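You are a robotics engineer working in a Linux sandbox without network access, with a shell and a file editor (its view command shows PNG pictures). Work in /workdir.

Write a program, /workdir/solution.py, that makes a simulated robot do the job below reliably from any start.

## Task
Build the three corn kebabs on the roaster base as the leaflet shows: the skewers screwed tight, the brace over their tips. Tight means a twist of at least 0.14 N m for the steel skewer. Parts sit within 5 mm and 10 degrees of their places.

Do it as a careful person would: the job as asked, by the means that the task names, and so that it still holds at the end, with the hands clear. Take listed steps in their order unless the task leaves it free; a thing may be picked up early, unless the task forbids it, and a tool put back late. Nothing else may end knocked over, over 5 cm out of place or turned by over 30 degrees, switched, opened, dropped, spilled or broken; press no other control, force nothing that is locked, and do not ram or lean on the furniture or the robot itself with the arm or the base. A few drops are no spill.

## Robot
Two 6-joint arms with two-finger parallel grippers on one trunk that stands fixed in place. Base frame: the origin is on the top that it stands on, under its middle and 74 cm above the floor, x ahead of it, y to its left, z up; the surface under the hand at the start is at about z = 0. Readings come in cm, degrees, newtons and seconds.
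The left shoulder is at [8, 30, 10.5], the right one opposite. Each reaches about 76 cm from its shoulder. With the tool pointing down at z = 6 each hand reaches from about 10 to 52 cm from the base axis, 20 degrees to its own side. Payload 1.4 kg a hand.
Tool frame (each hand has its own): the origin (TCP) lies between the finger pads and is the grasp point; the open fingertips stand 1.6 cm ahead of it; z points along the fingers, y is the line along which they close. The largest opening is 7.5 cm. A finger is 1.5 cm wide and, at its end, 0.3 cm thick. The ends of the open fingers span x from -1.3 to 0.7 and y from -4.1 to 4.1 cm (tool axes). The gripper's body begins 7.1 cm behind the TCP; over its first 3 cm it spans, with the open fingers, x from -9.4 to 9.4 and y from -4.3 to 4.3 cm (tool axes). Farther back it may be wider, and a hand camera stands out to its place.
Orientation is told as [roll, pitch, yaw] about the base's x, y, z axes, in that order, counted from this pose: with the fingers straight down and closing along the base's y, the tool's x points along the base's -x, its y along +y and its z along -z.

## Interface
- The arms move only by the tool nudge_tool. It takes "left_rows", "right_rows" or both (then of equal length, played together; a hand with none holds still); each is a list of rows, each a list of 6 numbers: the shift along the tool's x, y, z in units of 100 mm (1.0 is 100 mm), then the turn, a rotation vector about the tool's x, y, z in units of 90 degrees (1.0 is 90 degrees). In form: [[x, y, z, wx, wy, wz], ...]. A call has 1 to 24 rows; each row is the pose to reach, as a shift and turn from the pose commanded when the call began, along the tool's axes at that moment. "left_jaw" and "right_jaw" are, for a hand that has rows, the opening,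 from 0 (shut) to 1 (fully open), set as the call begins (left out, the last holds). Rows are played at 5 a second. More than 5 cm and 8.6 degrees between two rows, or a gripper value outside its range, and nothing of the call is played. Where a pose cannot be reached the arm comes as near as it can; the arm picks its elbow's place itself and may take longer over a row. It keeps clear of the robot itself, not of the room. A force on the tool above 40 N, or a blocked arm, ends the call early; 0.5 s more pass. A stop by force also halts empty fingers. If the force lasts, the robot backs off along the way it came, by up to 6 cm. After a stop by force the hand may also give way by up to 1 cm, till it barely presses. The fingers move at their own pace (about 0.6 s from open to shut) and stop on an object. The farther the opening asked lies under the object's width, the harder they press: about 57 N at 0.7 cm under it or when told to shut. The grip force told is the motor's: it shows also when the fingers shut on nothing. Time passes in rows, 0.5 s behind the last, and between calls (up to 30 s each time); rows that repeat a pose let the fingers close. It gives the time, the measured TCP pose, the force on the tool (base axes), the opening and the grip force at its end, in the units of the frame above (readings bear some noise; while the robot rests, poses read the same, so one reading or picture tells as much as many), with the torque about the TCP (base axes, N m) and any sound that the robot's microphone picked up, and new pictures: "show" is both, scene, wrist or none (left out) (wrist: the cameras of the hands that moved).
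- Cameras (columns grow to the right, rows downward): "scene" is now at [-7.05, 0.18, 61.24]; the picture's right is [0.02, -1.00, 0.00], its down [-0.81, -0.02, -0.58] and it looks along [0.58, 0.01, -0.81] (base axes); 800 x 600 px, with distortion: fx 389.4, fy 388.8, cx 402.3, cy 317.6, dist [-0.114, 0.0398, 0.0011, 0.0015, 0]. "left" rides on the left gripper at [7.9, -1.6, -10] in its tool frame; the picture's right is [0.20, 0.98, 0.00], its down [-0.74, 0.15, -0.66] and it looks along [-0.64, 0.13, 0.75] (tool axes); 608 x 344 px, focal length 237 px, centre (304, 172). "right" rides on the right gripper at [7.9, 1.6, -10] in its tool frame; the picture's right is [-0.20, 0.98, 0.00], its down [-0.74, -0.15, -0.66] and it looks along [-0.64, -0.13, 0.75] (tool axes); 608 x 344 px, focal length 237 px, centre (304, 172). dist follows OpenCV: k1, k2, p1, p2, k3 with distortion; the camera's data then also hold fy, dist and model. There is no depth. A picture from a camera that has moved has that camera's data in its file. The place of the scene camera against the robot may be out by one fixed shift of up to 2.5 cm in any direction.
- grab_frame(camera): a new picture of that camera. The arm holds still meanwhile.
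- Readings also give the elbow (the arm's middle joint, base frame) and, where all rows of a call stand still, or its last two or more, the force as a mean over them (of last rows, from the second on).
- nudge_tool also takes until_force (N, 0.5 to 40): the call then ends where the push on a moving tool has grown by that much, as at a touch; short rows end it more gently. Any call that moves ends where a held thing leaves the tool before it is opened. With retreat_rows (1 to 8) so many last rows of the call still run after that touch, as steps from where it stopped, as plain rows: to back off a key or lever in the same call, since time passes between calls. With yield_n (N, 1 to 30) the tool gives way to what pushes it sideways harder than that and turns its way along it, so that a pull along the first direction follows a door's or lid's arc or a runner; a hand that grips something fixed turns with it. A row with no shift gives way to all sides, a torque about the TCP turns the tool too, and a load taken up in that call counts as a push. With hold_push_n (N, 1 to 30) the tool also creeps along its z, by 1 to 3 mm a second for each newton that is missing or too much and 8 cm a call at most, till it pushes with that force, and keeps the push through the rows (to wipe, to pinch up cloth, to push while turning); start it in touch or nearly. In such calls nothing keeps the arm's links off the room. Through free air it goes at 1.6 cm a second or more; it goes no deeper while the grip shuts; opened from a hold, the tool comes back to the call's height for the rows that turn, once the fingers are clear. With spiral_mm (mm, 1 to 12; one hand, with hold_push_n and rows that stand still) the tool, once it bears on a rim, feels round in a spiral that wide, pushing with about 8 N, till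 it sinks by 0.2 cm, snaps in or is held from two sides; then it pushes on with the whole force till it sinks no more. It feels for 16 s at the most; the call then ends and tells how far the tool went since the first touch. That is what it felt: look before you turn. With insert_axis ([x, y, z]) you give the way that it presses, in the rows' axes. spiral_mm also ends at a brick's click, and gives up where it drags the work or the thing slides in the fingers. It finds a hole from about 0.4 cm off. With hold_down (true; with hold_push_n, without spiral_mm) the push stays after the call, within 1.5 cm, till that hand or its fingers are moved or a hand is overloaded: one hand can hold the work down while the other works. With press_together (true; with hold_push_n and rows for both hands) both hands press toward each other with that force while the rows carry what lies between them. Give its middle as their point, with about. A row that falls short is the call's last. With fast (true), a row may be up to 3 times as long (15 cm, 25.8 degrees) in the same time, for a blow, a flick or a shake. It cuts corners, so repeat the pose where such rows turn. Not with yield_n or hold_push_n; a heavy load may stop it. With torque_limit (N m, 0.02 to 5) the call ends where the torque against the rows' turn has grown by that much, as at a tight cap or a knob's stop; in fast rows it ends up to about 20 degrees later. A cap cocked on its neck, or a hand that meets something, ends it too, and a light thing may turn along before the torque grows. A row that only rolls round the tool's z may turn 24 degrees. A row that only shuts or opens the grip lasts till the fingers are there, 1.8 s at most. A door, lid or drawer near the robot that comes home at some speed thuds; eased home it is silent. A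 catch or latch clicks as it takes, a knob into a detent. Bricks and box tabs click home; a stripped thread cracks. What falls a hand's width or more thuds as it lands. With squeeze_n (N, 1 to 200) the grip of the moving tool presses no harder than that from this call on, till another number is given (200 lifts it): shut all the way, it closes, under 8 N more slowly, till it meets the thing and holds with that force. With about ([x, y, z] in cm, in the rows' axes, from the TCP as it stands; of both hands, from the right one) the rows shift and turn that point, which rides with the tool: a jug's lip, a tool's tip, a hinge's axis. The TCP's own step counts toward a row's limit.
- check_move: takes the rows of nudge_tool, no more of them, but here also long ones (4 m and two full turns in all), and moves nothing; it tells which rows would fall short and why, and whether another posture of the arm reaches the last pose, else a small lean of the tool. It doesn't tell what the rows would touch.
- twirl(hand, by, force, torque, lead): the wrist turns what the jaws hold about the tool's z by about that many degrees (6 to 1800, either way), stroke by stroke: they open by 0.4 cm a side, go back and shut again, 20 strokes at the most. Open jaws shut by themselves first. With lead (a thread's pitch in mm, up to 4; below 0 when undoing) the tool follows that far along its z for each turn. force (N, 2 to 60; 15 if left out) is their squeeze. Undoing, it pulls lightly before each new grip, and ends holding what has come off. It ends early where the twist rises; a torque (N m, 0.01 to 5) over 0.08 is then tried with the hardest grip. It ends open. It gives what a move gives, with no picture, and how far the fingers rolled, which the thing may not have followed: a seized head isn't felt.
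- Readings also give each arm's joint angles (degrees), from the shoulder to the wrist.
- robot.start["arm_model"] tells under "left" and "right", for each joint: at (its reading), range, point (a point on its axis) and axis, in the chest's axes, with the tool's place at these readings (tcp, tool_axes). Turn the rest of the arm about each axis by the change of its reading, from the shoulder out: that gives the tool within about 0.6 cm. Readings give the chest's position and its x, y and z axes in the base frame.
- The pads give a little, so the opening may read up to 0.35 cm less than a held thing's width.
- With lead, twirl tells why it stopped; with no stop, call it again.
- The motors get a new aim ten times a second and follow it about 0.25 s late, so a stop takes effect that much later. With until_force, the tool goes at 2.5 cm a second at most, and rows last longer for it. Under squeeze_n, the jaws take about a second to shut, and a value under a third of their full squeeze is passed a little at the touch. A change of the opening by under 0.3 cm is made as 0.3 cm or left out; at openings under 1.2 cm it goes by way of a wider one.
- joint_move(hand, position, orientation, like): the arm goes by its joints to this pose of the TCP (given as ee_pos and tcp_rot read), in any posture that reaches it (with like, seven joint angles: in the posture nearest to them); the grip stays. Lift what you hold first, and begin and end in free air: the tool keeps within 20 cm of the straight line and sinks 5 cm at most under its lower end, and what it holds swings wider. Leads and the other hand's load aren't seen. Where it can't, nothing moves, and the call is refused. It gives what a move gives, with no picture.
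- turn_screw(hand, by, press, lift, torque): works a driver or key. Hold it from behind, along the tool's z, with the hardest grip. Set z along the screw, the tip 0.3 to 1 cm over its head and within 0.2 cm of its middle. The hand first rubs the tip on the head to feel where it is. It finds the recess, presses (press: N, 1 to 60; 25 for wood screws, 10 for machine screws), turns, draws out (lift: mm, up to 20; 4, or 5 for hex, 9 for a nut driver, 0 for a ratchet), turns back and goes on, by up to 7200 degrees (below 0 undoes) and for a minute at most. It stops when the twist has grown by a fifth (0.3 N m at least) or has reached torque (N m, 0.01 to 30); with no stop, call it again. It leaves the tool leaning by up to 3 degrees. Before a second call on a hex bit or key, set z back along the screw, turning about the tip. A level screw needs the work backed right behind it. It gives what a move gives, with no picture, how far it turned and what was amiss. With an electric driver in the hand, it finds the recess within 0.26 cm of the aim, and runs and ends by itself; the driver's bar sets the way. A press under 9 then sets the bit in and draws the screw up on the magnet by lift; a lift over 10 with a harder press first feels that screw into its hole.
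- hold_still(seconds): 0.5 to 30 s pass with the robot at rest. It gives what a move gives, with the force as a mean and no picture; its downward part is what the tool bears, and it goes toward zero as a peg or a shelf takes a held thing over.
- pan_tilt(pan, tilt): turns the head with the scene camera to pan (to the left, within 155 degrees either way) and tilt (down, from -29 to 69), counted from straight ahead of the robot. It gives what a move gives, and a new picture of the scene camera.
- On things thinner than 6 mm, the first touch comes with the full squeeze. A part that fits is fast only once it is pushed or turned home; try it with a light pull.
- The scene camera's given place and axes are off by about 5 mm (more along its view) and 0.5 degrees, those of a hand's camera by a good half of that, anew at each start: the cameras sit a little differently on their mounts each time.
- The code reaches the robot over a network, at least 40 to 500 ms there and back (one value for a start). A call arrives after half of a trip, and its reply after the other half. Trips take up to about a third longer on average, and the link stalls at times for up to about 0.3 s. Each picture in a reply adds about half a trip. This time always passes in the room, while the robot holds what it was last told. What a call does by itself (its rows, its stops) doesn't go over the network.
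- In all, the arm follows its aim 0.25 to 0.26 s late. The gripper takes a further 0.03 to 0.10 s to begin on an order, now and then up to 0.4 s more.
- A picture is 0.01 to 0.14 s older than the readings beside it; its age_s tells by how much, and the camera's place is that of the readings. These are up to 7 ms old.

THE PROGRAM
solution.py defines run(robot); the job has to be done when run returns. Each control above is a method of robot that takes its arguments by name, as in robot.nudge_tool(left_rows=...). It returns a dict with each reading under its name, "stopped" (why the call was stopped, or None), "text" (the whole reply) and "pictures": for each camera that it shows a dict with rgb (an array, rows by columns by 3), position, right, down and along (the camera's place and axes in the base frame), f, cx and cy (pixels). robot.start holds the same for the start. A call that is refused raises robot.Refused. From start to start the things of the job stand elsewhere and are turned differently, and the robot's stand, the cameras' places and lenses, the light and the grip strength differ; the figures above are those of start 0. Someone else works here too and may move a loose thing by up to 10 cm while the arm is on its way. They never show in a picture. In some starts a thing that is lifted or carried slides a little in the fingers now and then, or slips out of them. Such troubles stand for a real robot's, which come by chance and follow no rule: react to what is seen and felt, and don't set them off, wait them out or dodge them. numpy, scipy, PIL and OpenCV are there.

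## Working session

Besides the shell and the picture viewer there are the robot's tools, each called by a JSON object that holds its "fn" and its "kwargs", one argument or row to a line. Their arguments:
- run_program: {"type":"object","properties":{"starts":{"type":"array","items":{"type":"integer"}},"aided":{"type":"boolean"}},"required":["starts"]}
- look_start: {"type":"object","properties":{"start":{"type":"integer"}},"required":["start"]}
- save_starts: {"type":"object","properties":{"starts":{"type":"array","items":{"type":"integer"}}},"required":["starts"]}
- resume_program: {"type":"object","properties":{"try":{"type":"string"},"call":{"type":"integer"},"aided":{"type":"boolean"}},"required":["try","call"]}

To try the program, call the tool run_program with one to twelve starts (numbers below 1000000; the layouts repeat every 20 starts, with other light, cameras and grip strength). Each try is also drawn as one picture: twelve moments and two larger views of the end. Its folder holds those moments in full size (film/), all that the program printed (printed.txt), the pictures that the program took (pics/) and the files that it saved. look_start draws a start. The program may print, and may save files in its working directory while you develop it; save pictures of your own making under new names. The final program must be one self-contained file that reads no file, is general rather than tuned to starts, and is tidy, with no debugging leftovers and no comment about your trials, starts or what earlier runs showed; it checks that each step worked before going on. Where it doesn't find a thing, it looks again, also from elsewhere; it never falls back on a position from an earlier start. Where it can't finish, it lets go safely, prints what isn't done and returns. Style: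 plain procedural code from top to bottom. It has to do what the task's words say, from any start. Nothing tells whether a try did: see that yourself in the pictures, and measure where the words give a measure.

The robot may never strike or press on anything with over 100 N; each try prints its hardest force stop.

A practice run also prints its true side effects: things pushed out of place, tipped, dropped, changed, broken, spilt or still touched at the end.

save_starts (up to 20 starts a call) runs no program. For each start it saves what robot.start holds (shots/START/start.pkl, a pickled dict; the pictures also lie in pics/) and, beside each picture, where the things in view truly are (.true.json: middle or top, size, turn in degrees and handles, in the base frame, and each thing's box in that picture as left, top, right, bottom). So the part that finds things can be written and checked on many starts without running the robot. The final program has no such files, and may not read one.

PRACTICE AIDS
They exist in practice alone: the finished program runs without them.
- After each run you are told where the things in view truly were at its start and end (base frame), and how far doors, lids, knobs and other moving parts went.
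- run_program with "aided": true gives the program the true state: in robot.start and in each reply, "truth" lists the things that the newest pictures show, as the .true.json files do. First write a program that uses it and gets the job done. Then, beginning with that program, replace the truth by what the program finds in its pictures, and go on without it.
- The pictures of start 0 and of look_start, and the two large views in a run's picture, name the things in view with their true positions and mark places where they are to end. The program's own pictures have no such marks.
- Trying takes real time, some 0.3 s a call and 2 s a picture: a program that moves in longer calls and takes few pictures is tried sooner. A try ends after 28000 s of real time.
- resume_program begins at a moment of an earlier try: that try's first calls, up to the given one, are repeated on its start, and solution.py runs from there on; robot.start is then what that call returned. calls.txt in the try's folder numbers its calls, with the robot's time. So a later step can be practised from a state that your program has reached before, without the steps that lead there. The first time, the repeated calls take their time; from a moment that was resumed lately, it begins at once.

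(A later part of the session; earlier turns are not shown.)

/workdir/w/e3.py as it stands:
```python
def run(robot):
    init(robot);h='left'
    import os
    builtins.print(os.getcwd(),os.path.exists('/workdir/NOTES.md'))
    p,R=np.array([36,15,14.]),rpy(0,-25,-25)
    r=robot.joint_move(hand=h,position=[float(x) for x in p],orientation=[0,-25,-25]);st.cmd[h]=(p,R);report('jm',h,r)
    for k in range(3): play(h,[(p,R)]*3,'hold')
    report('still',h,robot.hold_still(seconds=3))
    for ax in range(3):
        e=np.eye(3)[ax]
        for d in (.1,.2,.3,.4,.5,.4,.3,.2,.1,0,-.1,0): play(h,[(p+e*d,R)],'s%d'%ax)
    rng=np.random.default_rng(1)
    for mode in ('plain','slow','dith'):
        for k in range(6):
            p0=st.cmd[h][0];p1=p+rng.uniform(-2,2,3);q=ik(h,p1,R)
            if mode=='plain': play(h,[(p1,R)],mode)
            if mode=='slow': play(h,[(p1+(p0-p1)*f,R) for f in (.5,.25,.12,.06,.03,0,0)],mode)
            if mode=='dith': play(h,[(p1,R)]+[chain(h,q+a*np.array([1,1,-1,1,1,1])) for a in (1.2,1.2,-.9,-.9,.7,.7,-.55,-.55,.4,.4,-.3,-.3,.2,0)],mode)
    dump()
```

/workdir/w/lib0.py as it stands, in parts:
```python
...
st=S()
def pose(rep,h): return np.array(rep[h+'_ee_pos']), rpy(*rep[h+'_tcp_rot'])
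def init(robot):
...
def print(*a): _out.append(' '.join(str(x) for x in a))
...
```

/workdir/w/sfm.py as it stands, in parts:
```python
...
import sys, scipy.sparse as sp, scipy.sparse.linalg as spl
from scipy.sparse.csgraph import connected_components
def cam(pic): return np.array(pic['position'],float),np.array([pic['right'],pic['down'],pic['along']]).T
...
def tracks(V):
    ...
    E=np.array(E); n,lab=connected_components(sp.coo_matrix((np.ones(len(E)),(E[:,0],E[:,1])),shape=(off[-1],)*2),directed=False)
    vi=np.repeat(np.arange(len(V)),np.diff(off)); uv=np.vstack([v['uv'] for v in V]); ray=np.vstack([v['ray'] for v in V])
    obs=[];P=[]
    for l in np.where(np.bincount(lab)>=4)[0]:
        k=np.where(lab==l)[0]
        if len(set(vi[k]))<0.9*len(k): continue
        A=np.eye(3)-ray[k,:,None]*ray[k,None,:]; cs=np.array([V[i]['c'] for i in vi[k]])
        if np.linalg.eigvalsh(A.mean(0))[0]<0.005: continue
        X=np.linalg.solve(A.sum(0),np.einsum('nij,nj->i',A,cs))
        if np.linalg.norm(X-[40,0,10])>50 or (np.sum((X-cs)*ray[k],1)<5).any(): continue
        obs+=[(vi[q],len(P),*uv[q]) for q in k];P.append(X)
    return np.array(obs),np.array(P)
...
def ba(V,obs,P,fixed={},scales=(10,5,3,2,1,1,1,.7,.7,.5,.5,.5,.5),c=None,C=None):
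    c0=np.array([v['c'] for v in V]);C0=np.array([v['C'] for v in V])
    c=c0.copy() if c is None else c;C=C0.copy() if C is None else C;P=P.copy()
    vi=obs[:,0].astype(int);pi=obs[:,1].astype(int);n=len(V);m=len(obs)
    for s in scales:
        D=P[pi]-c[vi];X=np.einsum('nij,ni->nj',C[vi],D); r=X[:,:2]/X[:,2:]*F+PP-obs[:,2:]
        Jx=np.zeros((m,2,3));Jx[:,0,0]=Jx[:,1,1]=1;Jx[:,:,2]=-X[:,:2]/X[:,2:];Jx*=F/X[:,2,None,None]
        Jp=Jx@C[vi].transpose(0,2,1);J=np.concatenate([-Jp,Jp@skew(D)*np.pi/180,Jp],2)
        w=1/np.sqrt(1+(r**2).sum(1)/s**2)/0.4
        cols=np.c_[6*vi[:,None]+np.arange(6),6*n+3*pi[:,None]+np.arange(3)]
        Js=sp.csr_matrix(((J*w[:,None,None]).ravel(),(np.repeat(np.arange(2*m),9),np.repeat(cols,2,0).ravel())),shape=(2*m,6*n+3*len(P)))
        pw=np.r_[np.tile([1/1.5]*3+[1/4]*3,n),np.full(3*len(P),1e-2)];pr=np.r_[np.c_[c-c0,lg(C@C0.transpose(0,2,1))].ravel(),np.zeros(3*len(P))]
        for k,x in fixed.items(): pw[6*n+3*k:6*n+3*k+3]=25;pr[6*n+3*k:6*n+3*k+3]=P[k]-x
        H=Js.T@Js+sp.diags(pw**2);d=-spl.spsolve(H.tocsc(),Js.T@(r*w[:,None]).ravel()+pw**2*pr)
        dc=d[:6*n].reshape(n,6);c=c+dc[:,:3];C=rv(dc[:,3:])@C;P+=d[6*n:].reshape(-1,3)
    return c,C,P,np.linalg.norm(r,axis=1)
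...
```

```bash
cd /workdir
mkdir -p src; cat > src/a_kin.py <<'E'
"""Builds the three corn kebabs: skewers screwed on, four layers of rounds, the brace on top.

Lengths are in cm, angles in degrees, forces in N. A pose is (point, 3x3 matrix of axes).
"""
from types import SimpleNamespace

import cv2
import numpy as np
from scipy import sparse
from scipy.sparse.csgraph import connected_components
from scipy.spatial.transform import Rotation

HANDS = ("left", "right")
SIDE = {"left": 1, "right": -1}
UP = np.array([0.0, 0.0, 1.0])
TOOL_DOWN = np.diag([-1.0, 1.0, -1.0])
JOINT_LOW = np.array([-148.0, -88, 2, -88, -88, -118])
JOINT_HIGH = np.array([148.0, 118, 175, 88, 88, 118])
FULL_OPEN = 7.5

S = SimpleNamespace()  # what the program knows about the robot and the table


# ---------------------------------------------------------------- geometry and kinematics

def unit(v):
    return v / np.maximum(np.linalg.norm(v, axis=-1, keepdims=True), 1e-9)


def norm(v):
    return float(np.linalg.norm(v))


def turn(vector):
    """The matrix of a rotation vector."""
    return Rotation.from_rotvec(vector, degrees=True).as_matrix()


def turn_of(matrix):
    return Rotation.from_matrix(matrix).as_rotvec(degrees=True)


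def about(axis, angle):
    """The turn about the base's x (0), y (1) or z (2)."""
    c, s = np.cos(np.radians(angle)), np.sin(np.radians(angle))
    i, j = (axis + 1) % 3, (axis + 2) % 3
    m = np.eye(3)
    m[i, i], m[i, j], m[j, i], m[j, j] = c, -s, s, c
    return m


def heading(angle):
    return np.array([np.cos(np.radians(angle)), np.sin(np.radians(angle)), 0.0])


def bearing(v):
    return float(np.degrees(np.arctan2(v[1], v[0])))


def wrap(angle, period=360):
    return (angle + period / 2) % period - period / 2


def tool_axes(yaw, pitch, roll=0.0):
    """The fingers point down, swung by pitch toward the heading yaw; the camera trails."""
    return about(2, yaw) @ about(1, -pitch) @ about(0, roll) @ TOOL_DOWN


def shoulder(hand):
    return np.array([6.0, 30.0 * SIDE[hand], 10.5])


def linkage(hand, q):
    """The shoulder, elbow, wrist pitch joint, wrist and TCP, and the tool's axes."""
    swing = about(2, q[0])
    first = shoulder(hand) + 2 * swing[:, 0]
    elbow = first + swing @ about(1, q[1]) @ [0, 0, 26.4]
    knuckle = elbow + swing @ about(1, q[1] + q[2] - 90) @ [24.5, 0, 6]
    axes = swing @ about(1, q[1] + q[2] + q[3] - 180)
    wrist = knuckle - 7.4 * axes[:, 2]
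    axes = axes @ about(0, q[4]) @ about(2, q[5]) @ TOOL_DOWN
    return np.array([first, elbow, knuckle, wrist, wrist + axes @ [4.4, 0, 16.63]]), axes


def forward(hand, q):
    points, axes = linkage(hand, q)
    return points[4], axes


def inverse(hand, point, axes):
    """The six joint angles for a pose; beyond reach the elbow's angle is out of its range."""
    wrist = point - axes @ [4.4, 0, 16.63] - shoulder(hand)
    swing = bearing(wrist)
    z = about(2, -swing) @ axes[:, 2]
    pitch, side = np.arctan2(-z[0], -z[2]), np.degrees(np.arcsin(np.clip(z[1], -1, 1)))
    rest = (about(2, swing) @ about(1, np.degrees(pitch)) @ about(0, side) @ TOOL_DOWN).T @ axes
    out, high = norm(wrist[:2]) - 2 + 7.4 * np.sin(pitch), wrist[2] + 7.4 * np.cos(pitch)
    upper, fore, crook = 26.4, np.hypot(24.5, 6), np.arctan2(6, 24.5)
    cosine = (out ** 2 + high ** 2 - upper ** 2 - fore ** 2) / (2 * upper * fore)
    bend = np.arccos(np.clip(cosine, -1, 1))
    lift = np.arctan2(out, high) - np.arctan2(fore * np.sin(bend), upper + fore * np.cos(bend))
    lift, elbow, pitch = np.degrees([lift, bend + crook, pitch])
    return np.array([swing, lift, elbow if cosine < 0.97 else -90.0, pitch + 180 - lift - elbow,
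                     side, -bearing(rest[:, 0])])


def joint_error(hand, q, fault):
    """How far the joints truly lie from their readings: fixed offsets, and sag under the weight."""
    points, axes = linkage(hand, q)
    middles = np.vstack([(points[:3] + points[1:4]) / 2, points[3] + 6 * axes[:, 2]])
    weights = np.array([13.0, 10, 4.5, 11])
    load = [weights[j:] @ (middles[j:] - points[j]) @ heading(q[0]) / 100 for j in range(3)]
    load += [weights[3] * 0.06 * (axes[:, 2] @ heading(q[0] + 90)) * -1]
    return fault[:6] + np.r_[0, fault[6:10] * load, 0]


def true_pose(hand, q, fault=None):
    """Where the tool truly is at the joint readings q."""
    fault = S.fault[hand] if fault is None else fault
    point, axes = forward(hand, q + joint_error(hand, q, fault))
    tilt = turn(fault[13:16])
    return shoulder(hand) + fault[10:13] + tilt @ (point - shoulder(hand)), tilt @ axes


def joints_for(hand, point, axes):
    """The joint readings at which the tool truly has this pose."""
    fault = S.fault[hand]
    tilt = turn(fault[13:16]).T
    q = inverse(hand, shoulder(hand) + tilt @ (point - shoulder(hand) - fault[10:13]), tilt @ axes)
    return q - joint_error(hand, q, fault)


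def joint_room(q):
    return float(min((q - JOINT_LOW).min(), (JOINT_HIGH - q).min()))

E
cat > src/b_view.py <<'E'

# ---------------------------------------------------------------- pictures, and fitting shapes to them

# The right hand's camera and the straight edges of its open gripper, in tool axes.
# The left hand is the mirror image. The first five edges ride with the finger at -y.
CAMERA_EYE = np.array([7.86, 1.63, -10.01])
CAMERA_AXES = turn([-29.499, -36.244, 96.816])
GRIPPER_EDGES = np.array([
    [0.88, -3.90, 0.82, 0.86, -4.32, -1.43], [0.88, -4.41, -1.78, 0.88, -5.74, -4.90],
    [0.84, -5.88, -5.32, 0.84, -5.88, -6.94], [-0.59, -3.72, 1.12, -4.19, -3.72, -3.77],
    [0.78, -2.62, -6.51, 0.77, -0.68, -6.51], [0.85, 3.92, 0.72, 0.86, 4.29, -1.35],
    [0.84, 4.45, -1.83, 0.88, 5.98, -5.56], [0.84, 6.05, -5.75, 0.86, 6.03, -6.31],
    [-1.02, 3.71, 1.51, -4.97, 3.77, -5.07], [-0.06, 0.24, -7.12, -0.05, 2.78, -7.12]]).reshape(-1, 2, 3)
FINGER = np.array([[0.9, 0, 1.6], [-0.9, 0, 1.6], [-3.4, 0, -2.6], [-9.4, 0, -5.6], [-9.4, 0, -7.1], [0.9, 0, -7.1],
                   [0.9, 0.3, 1.6], [0.9, 0.7, -1.5], [0.9, 2.3, -5.3], [0.9, 2.3, -7.1], [-9.4, 2.3, -7.1]])


def mirror(hand):
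    return np.array([1.0, -SIDE[hand], 1.0])


def camera_on_tool(hand, mount):
    flip = mirror(hand)
    return CAMERA_EYE * flip + mount[:3], turn(mount[3:6]) @ (flip[:, None] * CAMERA_AXES * [flip[1], 1, 1])


def project(view, points):
    local = (np.asarray(points) - view.eye) @ view.axes
    return local[..., :2] / np.maximum(local[..., 2:], 0.5) * view.f + view.middle


def rays(view, pixels):
    flat = (np.asarray(pixels, float) - view.middle) / view.f
    return unit(np.concatenate([flat, np.ones_like(flat[..., :1])], -1) @ view.axes.T)


def at_height(view, pixels, height):
    ray = rays(view, pixels)
    return view.eye + ray * (height - view.eye[2]) / np.minimum(ray[..., 2:], -1e-3)


def sample(image, pixels):
    """The image's values at an array of pixel places (zero outside)."""
    pixels = np.asarray(pixels, np.float32)
    grid = pixels.reshape(-1, pixels.shape[-2], 2)
    values = [cv2.remap(image, part, None, cv2.INTER_LINEAR) for part in np.array_split(grid, len(grid) // 30000 + 1)]
    return np.concatenate(values).reshape(pixels.shape[:-1] + image.shape[2:])


def make_view(name, picture, q=None, opening=None):
    """A picture, free of distortion, with the pose of its camera."""
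    rgb, middle = picture["rgb"], np.array([picture["cx"], picture["cy"]]) - 0.5
    free = np.ones(rgb.shape[:2], np.float32)
    if picture.get("dist") is not None:
        lens = np.array([[picture["f"], 0, middle[0]], [0, picture["fy"], middle[1]], [0, 0, 1]])
        plain = np.array([[picture["f"], 0, middle[0]], [0, picture["f"], middle[1]], [0, 0, 1]])
        maps = cv2.initUndistortRectifyMap(lens, np.array(picture["dist"]), None, plain, rgb.shape[1::-1], cv2.CV_32FC1)
        rgb, free = cv2.remap(rgb, *maps, cv2.INTER_CUBIC), cv2.remap(free, *maps, cv2.INTER_NEAREST)
    left, _, right = np.linalg.svd(np.array([picture["right"], picture["down"], picture["along"]]).T)
    view = SimpleNamespace(name=name, rgb=rgb, image=cv2.GaussianBlur(rgb.astype(np.float32), (0, 0), 0.5),
                           free=free, middle=middle, q=q, opening=opening, fields={},
                           told=(np.array(picture["position"], float), left @ right, picture["f"]))
    place_view(view)
    return view


def camera_pose(view, fault, slack=0.0):
    """The eye, axes and focal length of a view, given the faults of its arm or of the head."""
    eye, axes, f = view.told
    if view.name == "scene":
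        return eye + fault[:3], turn(fault[3:6]) @ axes, f
    point, tool = true_pose(view.name, view.q + slack, fault)
    eye, axes = camera_on_tool(view.name, fault[16:22])
    return point + tool @ eye, tool @ axes, f * (1 + fault[22])


def place_view(view, slack=0.0):
    view.eye, view.axes, view.f = camera_pose(view, S.fault[view.name], slack)
    if view.name in HANDS:
        view.tool = true_pose(view.name, view.q + slack)
        view.free = np.ones_like(view.free)
        slider = [[x, y - view.opening / 2, z] for x in (0.9, -2) for y in (-2.3, 3.9) for z in (-6.4, -8)]
        body = [[x, y, z] for x in (0, -9) for y in (-4.5, 4.5) for z in (-7.0, -8.7)]
        fingers = [(FINGER + [0, view.opening / 2, 0]) * [1, side, 1] for side in (1, -1)]
        for part in fingers + [np.array(slider), np.array(body)]:
            outline = project(view, view.tool[0] + (part * mirror(view.name)) @ view.tool[1].T)
            cv2.fillConvexPoly(view.free, cv2.convexHull(np.round(outline).astype(np.int32)), 0)
        view.free = cv2.erode(view.free, np.ones((3, 3)))
        view.fields = {}


def rim(centre, axis, radius, eye, part="all", count=16):
    """Points on a circle: all of it, or the arc that is near to or far from the eye."""
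    toward = eye - centre - axis * ((eye - centre) @ axis) + 1e-6
    first = unit(toward)
    limit = np.arccos(min(radius / norm(toward), 0.99))
    if part == "all":
        angles = np.linspace(-np.pi, np.pi, 2 * count, endpoint=False)
    elif part == "near":
        angles = np.linspace(-0.9, 0.9, count) * limit
    else:
        angles = np.pi + np.linspace(-0.95, 0.95, count) * (np.pi - limit)
    return centre + radius * (np.outer(np.cos(angles), first) + np.outer(np.sin(angles), np.cross(axis, first)))


def flanks(foot, axis, radius, low, high, eye, count=6):
    """The two straight outlines of a cylinder."""
    across = unit(np.cross(axis, eye - foot)) * radius
    line = foot + np.outer(np.linspace(low, high, count), axis)
    return [line + across, line - across]


def outline(view, shape, x):
    """The pixels of a shape's curves, their normals and where each curve ends."""
    curves = [project(view, curve) for curve in shape(x, view)]
    normals = [unit(np.gradient(curve, axis=0)[:, ::-1] * [1, -1]) for curve in curves]
    return np.vstack(curves), np.vstack(normals), np.cumsum([len(curve) for curve in curves])


def nearest_edges(view, shape, x, span):
    """For each point of the outline, the edge of the picture across it, and that edge's weight."""
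    pixels, normals, ends = outline(view, shape, x)
    steps = np.arange(-span - 1, span + 1.01, 0.5)
    places = pixels[:, None] + steps[:, None] * normals[:, None]
    profiles = sample(view.image, places)
    slopes = np.split(profiles[:, 2:] - profiles[:, :-2], ends[:-1])
    slopes = np.linalg.norm(np.vstack([cv2.blur(part, (1, 3), borderType=cv2.BORDER_REPLICATE) for part in slopes]), axis=2)
    peaks = (slopes[:, 1:-1] >= slopes[:, 2:]) & (slopes[:, 1:-1] >= slopes[:, :-2])
    best = (peaks * np.sqrt(slopes[:, 1:-1]) * np.exp(-0.5 * (steps[2:-2] / span) ** 2)).argmax(1)
    before, top, after = (slopes[np.arange(len(best)), best + k] for k in range(3))
    offsets = steps[best + 2] + 0.25 * np.clip((before - after) / (before - 2 * top + after - 1e-6), -2, 2)
    seen = sample(view.free, places).min(1) > 0.99
    return pixels + offsets[:, None] * normals, normals, seen * peaks.any(1) * np.clip((top - 3) / 12, 0, 1), seen


def fit(views, shape, start, spread, spans=(4, 3, 2, 1.5), prior=None):
    """The parameters that lay a shape's curves on the pictures' edges, and the share that then lies on one."""
    x, spread = np.array(start, float), np.array(spread, float)
    prior = x.copy() if prior is None else prior
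    loose = np.flatnonzero(spread)
    for span in spans:
        targets, normals, weights, seen = map(np.concatenate, zip(*[nearest_edges(v, shape, x, span) for v in views]))
        trials = np.vstack([x, x + 0.01 * np.diag(spread)[loose]])
        pixels = np.array([np.vstack([project(v, np.vstack(shape(trial, v))) for v in views]) for trial in trials])
        slope = ((pixels[1:] - pixels[0]) * normals).sum(2).T * 100
        gap = ((targets - pixels[0]) * normals).sum(1)
        step = np.zeros(len(loose))
        for _ in range(4):
            weighted = slope.T * weights / (1 + ((gap - slope @ step) * 3 / span) ** 2)
            step = np.linalg.solve(weighted @ slope + np.eye(len(loose)),
                                   weighted @ gap - (x - prior)[loose] / spread[loose])
        x[loose] += step * spread[loose]
    return x, float((weights * (abs(gap - slope @ step) < 0.8)).sum() / max(seen.sum(), 0.2 * len(seen)))


def edge_field(view, blur):
    """The direction of the edges near each pixel (as a doubled angle), of length 1 at a clear edge."""
    if blur not in view.fields:
        gx, gy = cv2.Sobel(view.image, cv2.CV_32F, 1, 0) / 8, cv2.Sobel(view.image, cv2.CV_32F, 0, 1) / 8
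        xx, xy, yy = (gx * gx).sum(2), (gx * gy).sum(2), (gy * gy).sum(2)
        field = np.dstack([xx - yy, 2 * xy]) * (view.free / (xx + yy + 60))[..., None]
        view.fields[blur] = cv2.GaussianBlur(field, (0, 0), blur)
    return view.fields[blur]


def lattice(*ranges):
    """All combinations of offsets; a range is (reach, step), or 0 for none."""
    axes = [np.arange(-r[0], r[0] + 1e-6, r[1]) if r else [0.0] for r in ranges]
    return np.stack(np.meshgrid(*axes, indexing="ij"), -1).reshape(-1, len(ranges))


def match(views, shape, x, offsets, blur=1.0):
    """How well the shape lies along edges at each of these small changes of its parameters."""
    x, used, total = np.array(x, float), np.flatnonzero(offsets.any(0)), 0
    for view in views:
        pixels, normals, _ = outline(view, shape, x)
        slope = [project(view, np.vstack(shape(x + 0.01 * np.eye(len(x))[k], view))) - pixels for k in used]
        places = pixels + np.tensordot(offsets[:, used], np.array(slope).reshape(len(used), len(pixels), 2) * 100, 1)
        field = sample(edge_field(view, blur), places)
        total = total + (field[..., 0] * (normals[:, 0] ** 2 - normals[:, 1] ** 2)
                         + field[..., 1] * 2 * normals[:, 0] * normals[:, 1]).mean(1)
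    return total / len(views)


def search(views, shape, x, offsets, blur=1.0):
    scores = match(views, shape, x, offsets, blur)
    return x + offsets[scores.argmax()], float(scores.max())

E
cat > src/c_cal.py <<'E'

# ---------------------------------------------------------------- calibration

# How large the faults may be. An arm: joint offsets, sag, place and tilt of its foot,
# shift and turn of its camera, focal length. The head: shift and turn of its camera.
ARM_SPREAD = np.array([1.5] * 3 + [3] * 3 + [0.08, 0.08, 0.4, 0.8] + [0.1] * 3 + [0.1] * 3 + [0.05] * 3 + [0.15] * 3 + [0.003])
HEAD_SPREAD = np.array([1.5] * 3 + [0.7] * 3)
JOINT_SLACK = np.array([0.13, 0.08, 0.08, 0.08, 0.08, 0.08])


def find_mount(hand, views):
    """How the camera sits on the hand, from the edges of the open fingers."""
    eye, axes = camera_on_tool(hand, np.zeros(6))
    image = np.median([view.image for view in views], axis=0)
    still = SimpleNamespace(image=image, free=np.ones(image.shape[:2], np.float32), fields={},
                            eye=eye, axes=axes, f=views[0].told[2], middle=views[0].middle)
    lines = [np.linspace(a, b, 14) for a, b in GRIPPER_EDGES * mirror(hand)]

    def shape(x, view):
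        return [(line - eye - x[:3]) @ turn(x[3:]) + eye for line in lines]

    x, _ = search([still], shape, np.zeros(6), lattice((0.9, 0.06), (0.9, 0.06), (0.9, 0.06), 0, 0, 0), 1.5)
    return fit([still], shape, x, [0.3] * 6)[0]


def feature_tracks(views):
    """Spots that several pictures show: rows of (view, spot, column, row), and the spots' places."""
    sift = cv2.SIFT_create(1200, contrastThreshold=0.015, enable_precise_upscale=True)
    pixels, marks = [], []
    for view in views:
        mask = cv2.erode(view.free, np.ones((15, 15))).astype(np.uint8)
        keys, found = sift.detectAndCompute(cv2.cvtColor(view.rgb, cv2.COLOR_RGB2GRAY), mask)
        small = [k for k, key in enumerate(keys) if key.size < 12]
        pixels.append(np.array([keys[k].pt for k in small]).reshape(-1, 2))
        marks.append(np.sqrt(found[small] / found[small].sum(1, keepdims=True)) if small else np.zeros((0, 128)))
    first = np.cumsum([0] + [len(p) for p in pixels])
    links = []
    for i, j in zip(*np.tril_indices(len(views), -1)):
        if min(len(marks[i]), len(marks[j])) < 15:
            continue
        gaps = 1 - marks[i] @ marks[j].T
        two = np.partition(gaps, 1, axis=1)
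        partner = gaps.argmin(1)
        own = np.flatnonzero((two[:, 0] < 0.6 * two[:, 1]) & (gaps.argmin(0)[partner] == np.arange(len(gaps))))
        if len(own) < 12:
            continue
        flat = [(pixels[k][chosen] - views[k].middle) / views[k].f for k, chosen in ((i, own), (j, partner[own]))]
        _, agree = cv2.findEssentialMat(*flat, np.eye(3), cv2.RANSAC, 0.999, 0.003)
        if agree is not None and agree.sum() >= 12:
            own = own[agree.ravel() > 0]
            links += zip(first[i] + own, first[j] + partner[own])
    graph = sparse.coo_matrix((np.ones(len(links)), np.array(links, int).reshape(-1, 2).T), shape=(first[-1],) * 2)
    labels = connected_components(graph, directed=False)[1]
    owner = np.repeat(np.arange(len(views)), np.diff(first))
    lines = np.vstack([rays(view, p) for view, p in zip(views, pixels)])
    eyes, pixels = np.array([view.eye for view in views])[owner], np.vstack(pixels)
    rows, spots = [], []
    for label in np.flatnonzero(np.bincount(labels) >= 3):
        track = np.flatnonzero(labels == label)
        across = np.eye(3) - lines[track, :, None] * lines[track, None, :]
        if len(set(owner[track])) < 0.9 * len(track) or np.linalg.eigvalsh(across.mean(0))[0] < 0.005:
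            continue
        spot = np.linalg.solve(across.sum(0), np.einsum("nij,nj->i", across, eyes[track]))
        if norm(spot - [40, 0, 10]) < 65 and (((spot - eyes[track]) * lines[track]).sum(1) > 5).all():
            rows += [(owner[k], len(spots), *pixels[k]) for k in track]
            spots.append(spot)
    return np.array(rows), np.array(spots)


def calibrate(views):
    """Finds the faults of both arms and of the head's camera with which all the pictures agree."""
    for hand in HANDS:
        S.fault[hand][16:22] = find_mount(hand, [view for view in views if view.name == hand])
    for view in views:
        place_view(view)
    rows, spots = feature_tracks(views)
    if len(spots) < 40:
        return False
    which, spot, count = rows[:, 0].astype(int), rows[:, 1].astype(int), len(rows)
    prior = np.concatenate([S.fault["left"], S.fault["right"], S.fault["scene"], np.zeros(6 * len(views))])
    spread = np.concatenate([ARM_SPREAD, ARM_SPREAD, HEAD_SPREAD, np.tile(JOINT_SLACK, len(views))])
    faults = dict(zip(HANDS + ("scene",), np.split(np.arange(2 * len(ARM_SPREAD) + 6), len(ARM_SPREAD) * np.array([1, 2]))))
    slacks = np.arange(len(prior) - 6 * len(views), len(prior)).reshape(-1, 6)
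    x = prior.copy()
    for scale in (20, 10, 6, 4, 3, 2, 1.5, 1, 1, 0.7, 0.5, 0.5, 0.5):
        poses, chain = [], np.zeros((7 * len(views), len(x)))
        for i, view in enumerate(views):
            poses.append(camera_pose(view, x[faults[view.name]], x[slacks[i]]))
            for k in np.r_[faults[view.name], slacks[i]]:
                y = x.copy()
                y[k] += 0.01 * spread[k]
                eye, axes, f = camera_pose(view, y[faults[view.name]], y[slacks[i]])
                change = np.r_[eye - poses[i][0], np.radians(turn_of(axes @ poses[i][1].T)), f - poses[i][2]]
                chain[7 * i:7 * i + 7, k] = 100 * change
        eyes, axes, f = (np.array(part)[which] for part in zip(*poses))
        reach = spots[spot] - eyes
        local = np.einsum("nij,ni->nj", axes, reach)
        flat = local[:, :2] / local[:, 2:]
        miss = flat * f[:, None] + np.array([view.middle for view in views])[which] - rows[:, 2:]
        weight = 2 / np.sqrt(1 + (miss ** 2).sum(1) / scale ** 2) * (np.linalg.norm(miss, axis=1) < 5 * scale)
        by_spot = np.concatenate([np.tile(np.eye(2), (count, 1, 1)), -flat[..., None]], 2) @ axes.transpose(0, 2, 1)
        by_spot *= (f / local[:, 2])[:, None, None]
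        by_view = np.concatenate([-by_spot, np.cross(by_spot, reach[:, None]), flat[..., None]], 2)
        by_view, by_spot = (sparse.bsr_matrix((block * weight[:, None, None], index, np.arange(count + 1)),
                                              shape=(2 * count, block.shape[2] * size)).tocsr()
                            for block, index, size in ((by_view, which, len(views)), (by_spot, spot, len(spots))))
        whole = sparse.hstack([by_view @ sparse.csr_matrix(chain), by_spot])
        hold = np.r_[np.ones(len(x)), np.full(spots.size, 0.01)]
        pull = np.r_[(x - prior) / spread, np.zeros(spots.size)]
        step = -sparse.linalg.spsolve((whole.T @ whole + sparse.diags(hold)).tocsc(),
                                      whole.T @ (miss * weight[:, None]).ravel() + pull)
        x += step[:len(x)] * spread
        spots += step[len(x):].reshape(-1, 3)
    for name in faults:
        S.fault[name] = x[faults[name]]
    for view, slack in zip(views, slacks):
        place_view(view, x[slack])
    S.spots = spots[np.bincount(spot, np.linalg.norm(miss, axis=1) < 0.7, len(spots)) >= 3]
    note("calibrated", len(S.spots), "spots", np.percentile(np.linalg.norm(miss, axis=1), [50, 75]), "slack", x[slacks[[v.name != "scene" for v in views]]].std(0))  #dev
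    return np.median(np.linalg.norm(miss, axis=1)) < 0.8

E
sed -i 's/^from scipy.sparse.csgraph import connected_components/from scipy.sparse.csgraph import connected_components\nfrom scipy.sparse.linalg import spsolve/' src/a_kin.py; sed -i 's/-sparse.linalg.spsolve((whole/-spsolve((whole/; s/^                                      whole.T @ (miss/                        whole.T @ (miss/' src/c_cal.py
cat > w/dev.py <<'E'
import pickle,glob,sys,time
for f in sorted(glob.glob('/workdir/src/[a-y]_*.py')): exec(compile(open(f).read(),f,'exec'))
np.set_printoptions(precision=2,suppress=True,linewidth=200)
note=print
def fresh(): S.fault={'left':np.zeros(23),'right':np.zeros(23),'scene':np.zeros(6)}
def rq(r,h): return inverse(h,np.array(r[h+'_ee_pos']),Rotation.from_euler('xyz',r[h+'_tcp_rot'],degrees=True).as_matrix()@TOOL_DOWN)
def overlay(v,curves,size=300,pad=1.3,gam=0.7,txt=''):
    U=project(v,np.vstack(curves));u=(U.min(0)+U.max(0))/2;s=size/((U.max(0)-U.min(0)).max()*pad)
    M=np.array([[s,0,size/2-u[0]*s],[0,s,size/2-u[1]*s]])
    im=cv2.warpAffine(v.rgb[...,::-1],M,(size,size),flags=cv2.INTER_CUBIC);im=((im/255.)**gam*255).astype(np.uint8)
    for p in (U-u)*s+size/2: cv2.circle(im,(int(round(p[0])),int(round(p[1]))),1,(255,0,255),-1)
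    cv2.putText(im,txt,(2,12),0,.45,(255,0,0),1)
    return im
def sheet(ims,cols=6,out='/workdir/w/o.png'):
    ims=list(ims)
    while len(ims)%cols: ims.append(ims[0]*0)
    cv2.imwrite(out,np.vstack([np.hstack(ims[i:i+cols]) for i in range(0,len(ims),cols)]))
E
cat > w/t.py <<'E'
exec(open('w/dev.py').read())
L=pickle.load(open('runs/003_start0/log.pkl','rb'))
_,_,_,c,C,_=pickle.load(open('runs/003_start0/sfm.pkl','rb'))
for name,mod in (('tight',{}),('loosebase',{(10,16):.7}),('loosef',{(22,23):.03}),('loosemount',{(16,19):.3})):
    fresh();V=[];sp=ARM_SPREAD.copy()
    for (a,b),x in mod.items(): ARM_SPREAD[a:b]=x
    for t,r in L:
        if t=='cal':
            for h,p in r['pictures'].items(): V.append(make_view(h,p,*((rq(r,h),r[h+'_width']) if h!='scene' else ())))
    I=list(range(0,60,2))+[60];V=[V[i] for i in I]
    t=time.time();print(name,calibrate(V),time.time()-t);ARM_SPREAD[:]=sp
    for k,f in S.fault.items(): print(' ',k,f[:6],f[6:10],f[10:16],f[16:22],f[22:]*100)
    for sl in (slice(0,15),slice(15,30)):
        e=np.array([np.r_[v.eye-c[i],turn_of(v.axes@C[i].T)] for v,i in zip(V[sl],I[sl])]);print('  vs sfm',np.median(e,0),e.std(0))
E
python3 w/t.py
```

```text
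calibrated 278 spots [0.24 0.59] slack [0.08 0.02 0.02 0.02 0.03 0.03]
tight True 11.363269090652466
  left [ 0.41  0.17  0.36  1.11 -0.91  1.72] [ 0.04 -0.01  0.2   0.91] [ 0.02  0.06 -0.04  0.03 -0.07  0.  ] [ 0.2   0.11 -0.17  0.14  0.23 -0.06] [-0.2]
  right [ 0.62 -0.1  -0.16  0.24 -0.48 -2.52] [0.04 0.02 0.12 1.07] [-0.02 -0.06  0.04  0.    0.05  0.  ] [ 0.18  0.03 -0.14  0.13 -0.26 -0.04] [-0.04]
  scene [0.09 0.63 1.52 0.3  0.54 0.7 ] [] [] [] []
  vs sfm [ 0.02  0.05  0.13 -0.13  0.8   0.41] [0.1  0.08 0.1  0.05 0.12 0.07]
  vs sfm [-0.32 -0.05  0.13 -0.12  0.82  0.5 ] [ 4.04  4.76  6.44 22.09 18.83  0.28]
calibrated 278 spots [0.24 0.59] slack [0.08 0.02 0.02 0.02 0.03 0.03]
loosebase True 11.528822183609009
  left [-0.01  0.22  0.22  1.19 -0.99  1.78] [0.04 0.   0.24 0.88] [ 0.31  0.04 -0.36  0.08 -0.48 -0.  ] [ 0.2   0.1  -0.17  0.13  0.25 -0.04] [-0.19]
  right [ 0.17 -0.23  0.36 -0.31 -0.55 -2.48] [0.04 0.02 0.16 1.19] [-0.29 -0.19  0.09 -0.02  0.01  0.04] [ 0.18  0.04 -0.13  0.1  -0.26 -0.07] [-0.05]
  scene [-0.02  0.65  1.36  0.31  0.38  0.31] [] [] [] []
  vs sfm [-0.08 -0.17  0.01 -0.12  0.61  0.05] [0.06 0.06 0.09 0.05 0.12 0.07]
  vs sfm [-0.2  -0.2  -0.09 -0.11  0.49  0.1 ] [ 4.1   4.78  6.4  22.18 18.73  0.35]
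calibrated 279 spots [0.24 0.59] slack [0.08 0.02 0.02 0.02 0.03 0.03]
loosef True 11.51772952079773
  left [ 0.43  0.19  0.37  1.09 -0.92  1.7 ] [ 0.04 -0.01  0.18  0.89] [ 0.02  0.06 -0.04  0.04 -0.06  0.  ] [ 0.19  0.12 -0.16  0.14  0.23 -0.06] [-0.32]
  right [ 0.61 -0.1  -0.17  0.25 -0.48 -2.51] [0.04 0.02 0.11 1.06] [-0.02 -0.06  0.04  0.    0.05  0.  ] [ 0.18  0.03 -0.14  0.13 -0.26 -0.04] [-0.06]
  scene [0.07 0.64 1.53 0.3  0.53 0.7 ] [] [] [] []
  vs sfm [ 0.02  0.05  0.13 -0.13  0.79  0.41] [0.1  0.08 0.1  0.05 0.12 0.07]
  vs sfm [-0.3  -0.06  0.11 -0.12  0.82  0.5 ] [ 4.04  4.75  6.44 22.09 18.84  0.28]
calibrated 279 spots [0.24 0.59] slack [0.08 0.02 0.02 0.02 0.03 0.03]
loosemount True 11.306038856506348
  left [ 0.43  0.2   0.27  1.2  -0.93  1.68] [ 0.04 -0.01  0.16  0.81] [ 0.02  0.07 -0.04  0.03 -0.06  0.  ] [ 0.24  0.08 -0.25  0.13  0.22 -0.08] [-0.1]
  right [ 0.6  -0.09 -0.11  0.23 -0.46 -2.46] [0.04 0.02 0.03 0.93] [-0.02 -0.07  0.03  0.01  0.05  0.  ] [ 0.18  0.06 -0.29  0.13 -0.24 -0.02] [0.04]
  scene [0.07 0.64 1.59 0.29 0.53 0.71] [] [] [] []
  vs sfm [-0.02  0.03  0.22 -0.13  0.79  0.43] [0.1  0.08 0.1  0.05 0.12 0.08]
  vs sfm [-0.37 -0.04  0.24 -0.13  0.81  0.5 ] [ 4.04  4.75  6.39 22.08 18.84  0.27]
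```

```bash
cd /workdir; ls; ls src w runs; wc -l src/* w/*.py
```

```text
pics
runs
shots
solution.py
src
start0
w
runs:
002_start0
003_start0
004_start0

src:
a_kin.py
b_view.py
c_cal.py

w:
all.txt
cal1.py
dev.py
e1.py
e2.py
e3.py
efit.py
fing.py
fit.py
geo.py
geo2.py
kin0.py
leaf0.png
lib0.py
m0.png
m1.png
m2.png
m3.png
m4.png
mm.py
mont.py
o.png
sfm.py
t.py
  136 src/a_kin.py
  188 src/b_view.py
  121 src/c_cal.py
   25 w/cal1.py
   17 w/dev.py
   26 w/e1.py
   31 w/e2.py
   19 w/e3.py
   72 w/efit.py
   42 w/fing.py
   45 w/fit.py
   35 w/geo.py
   32 w/geo2.py
   39 w/kin0.py
   82 w/lib0.py
   16 w/mm.py
   16 w/mont.py
   98 w/sfm.py
   14 w/t.py
 1054 total
```

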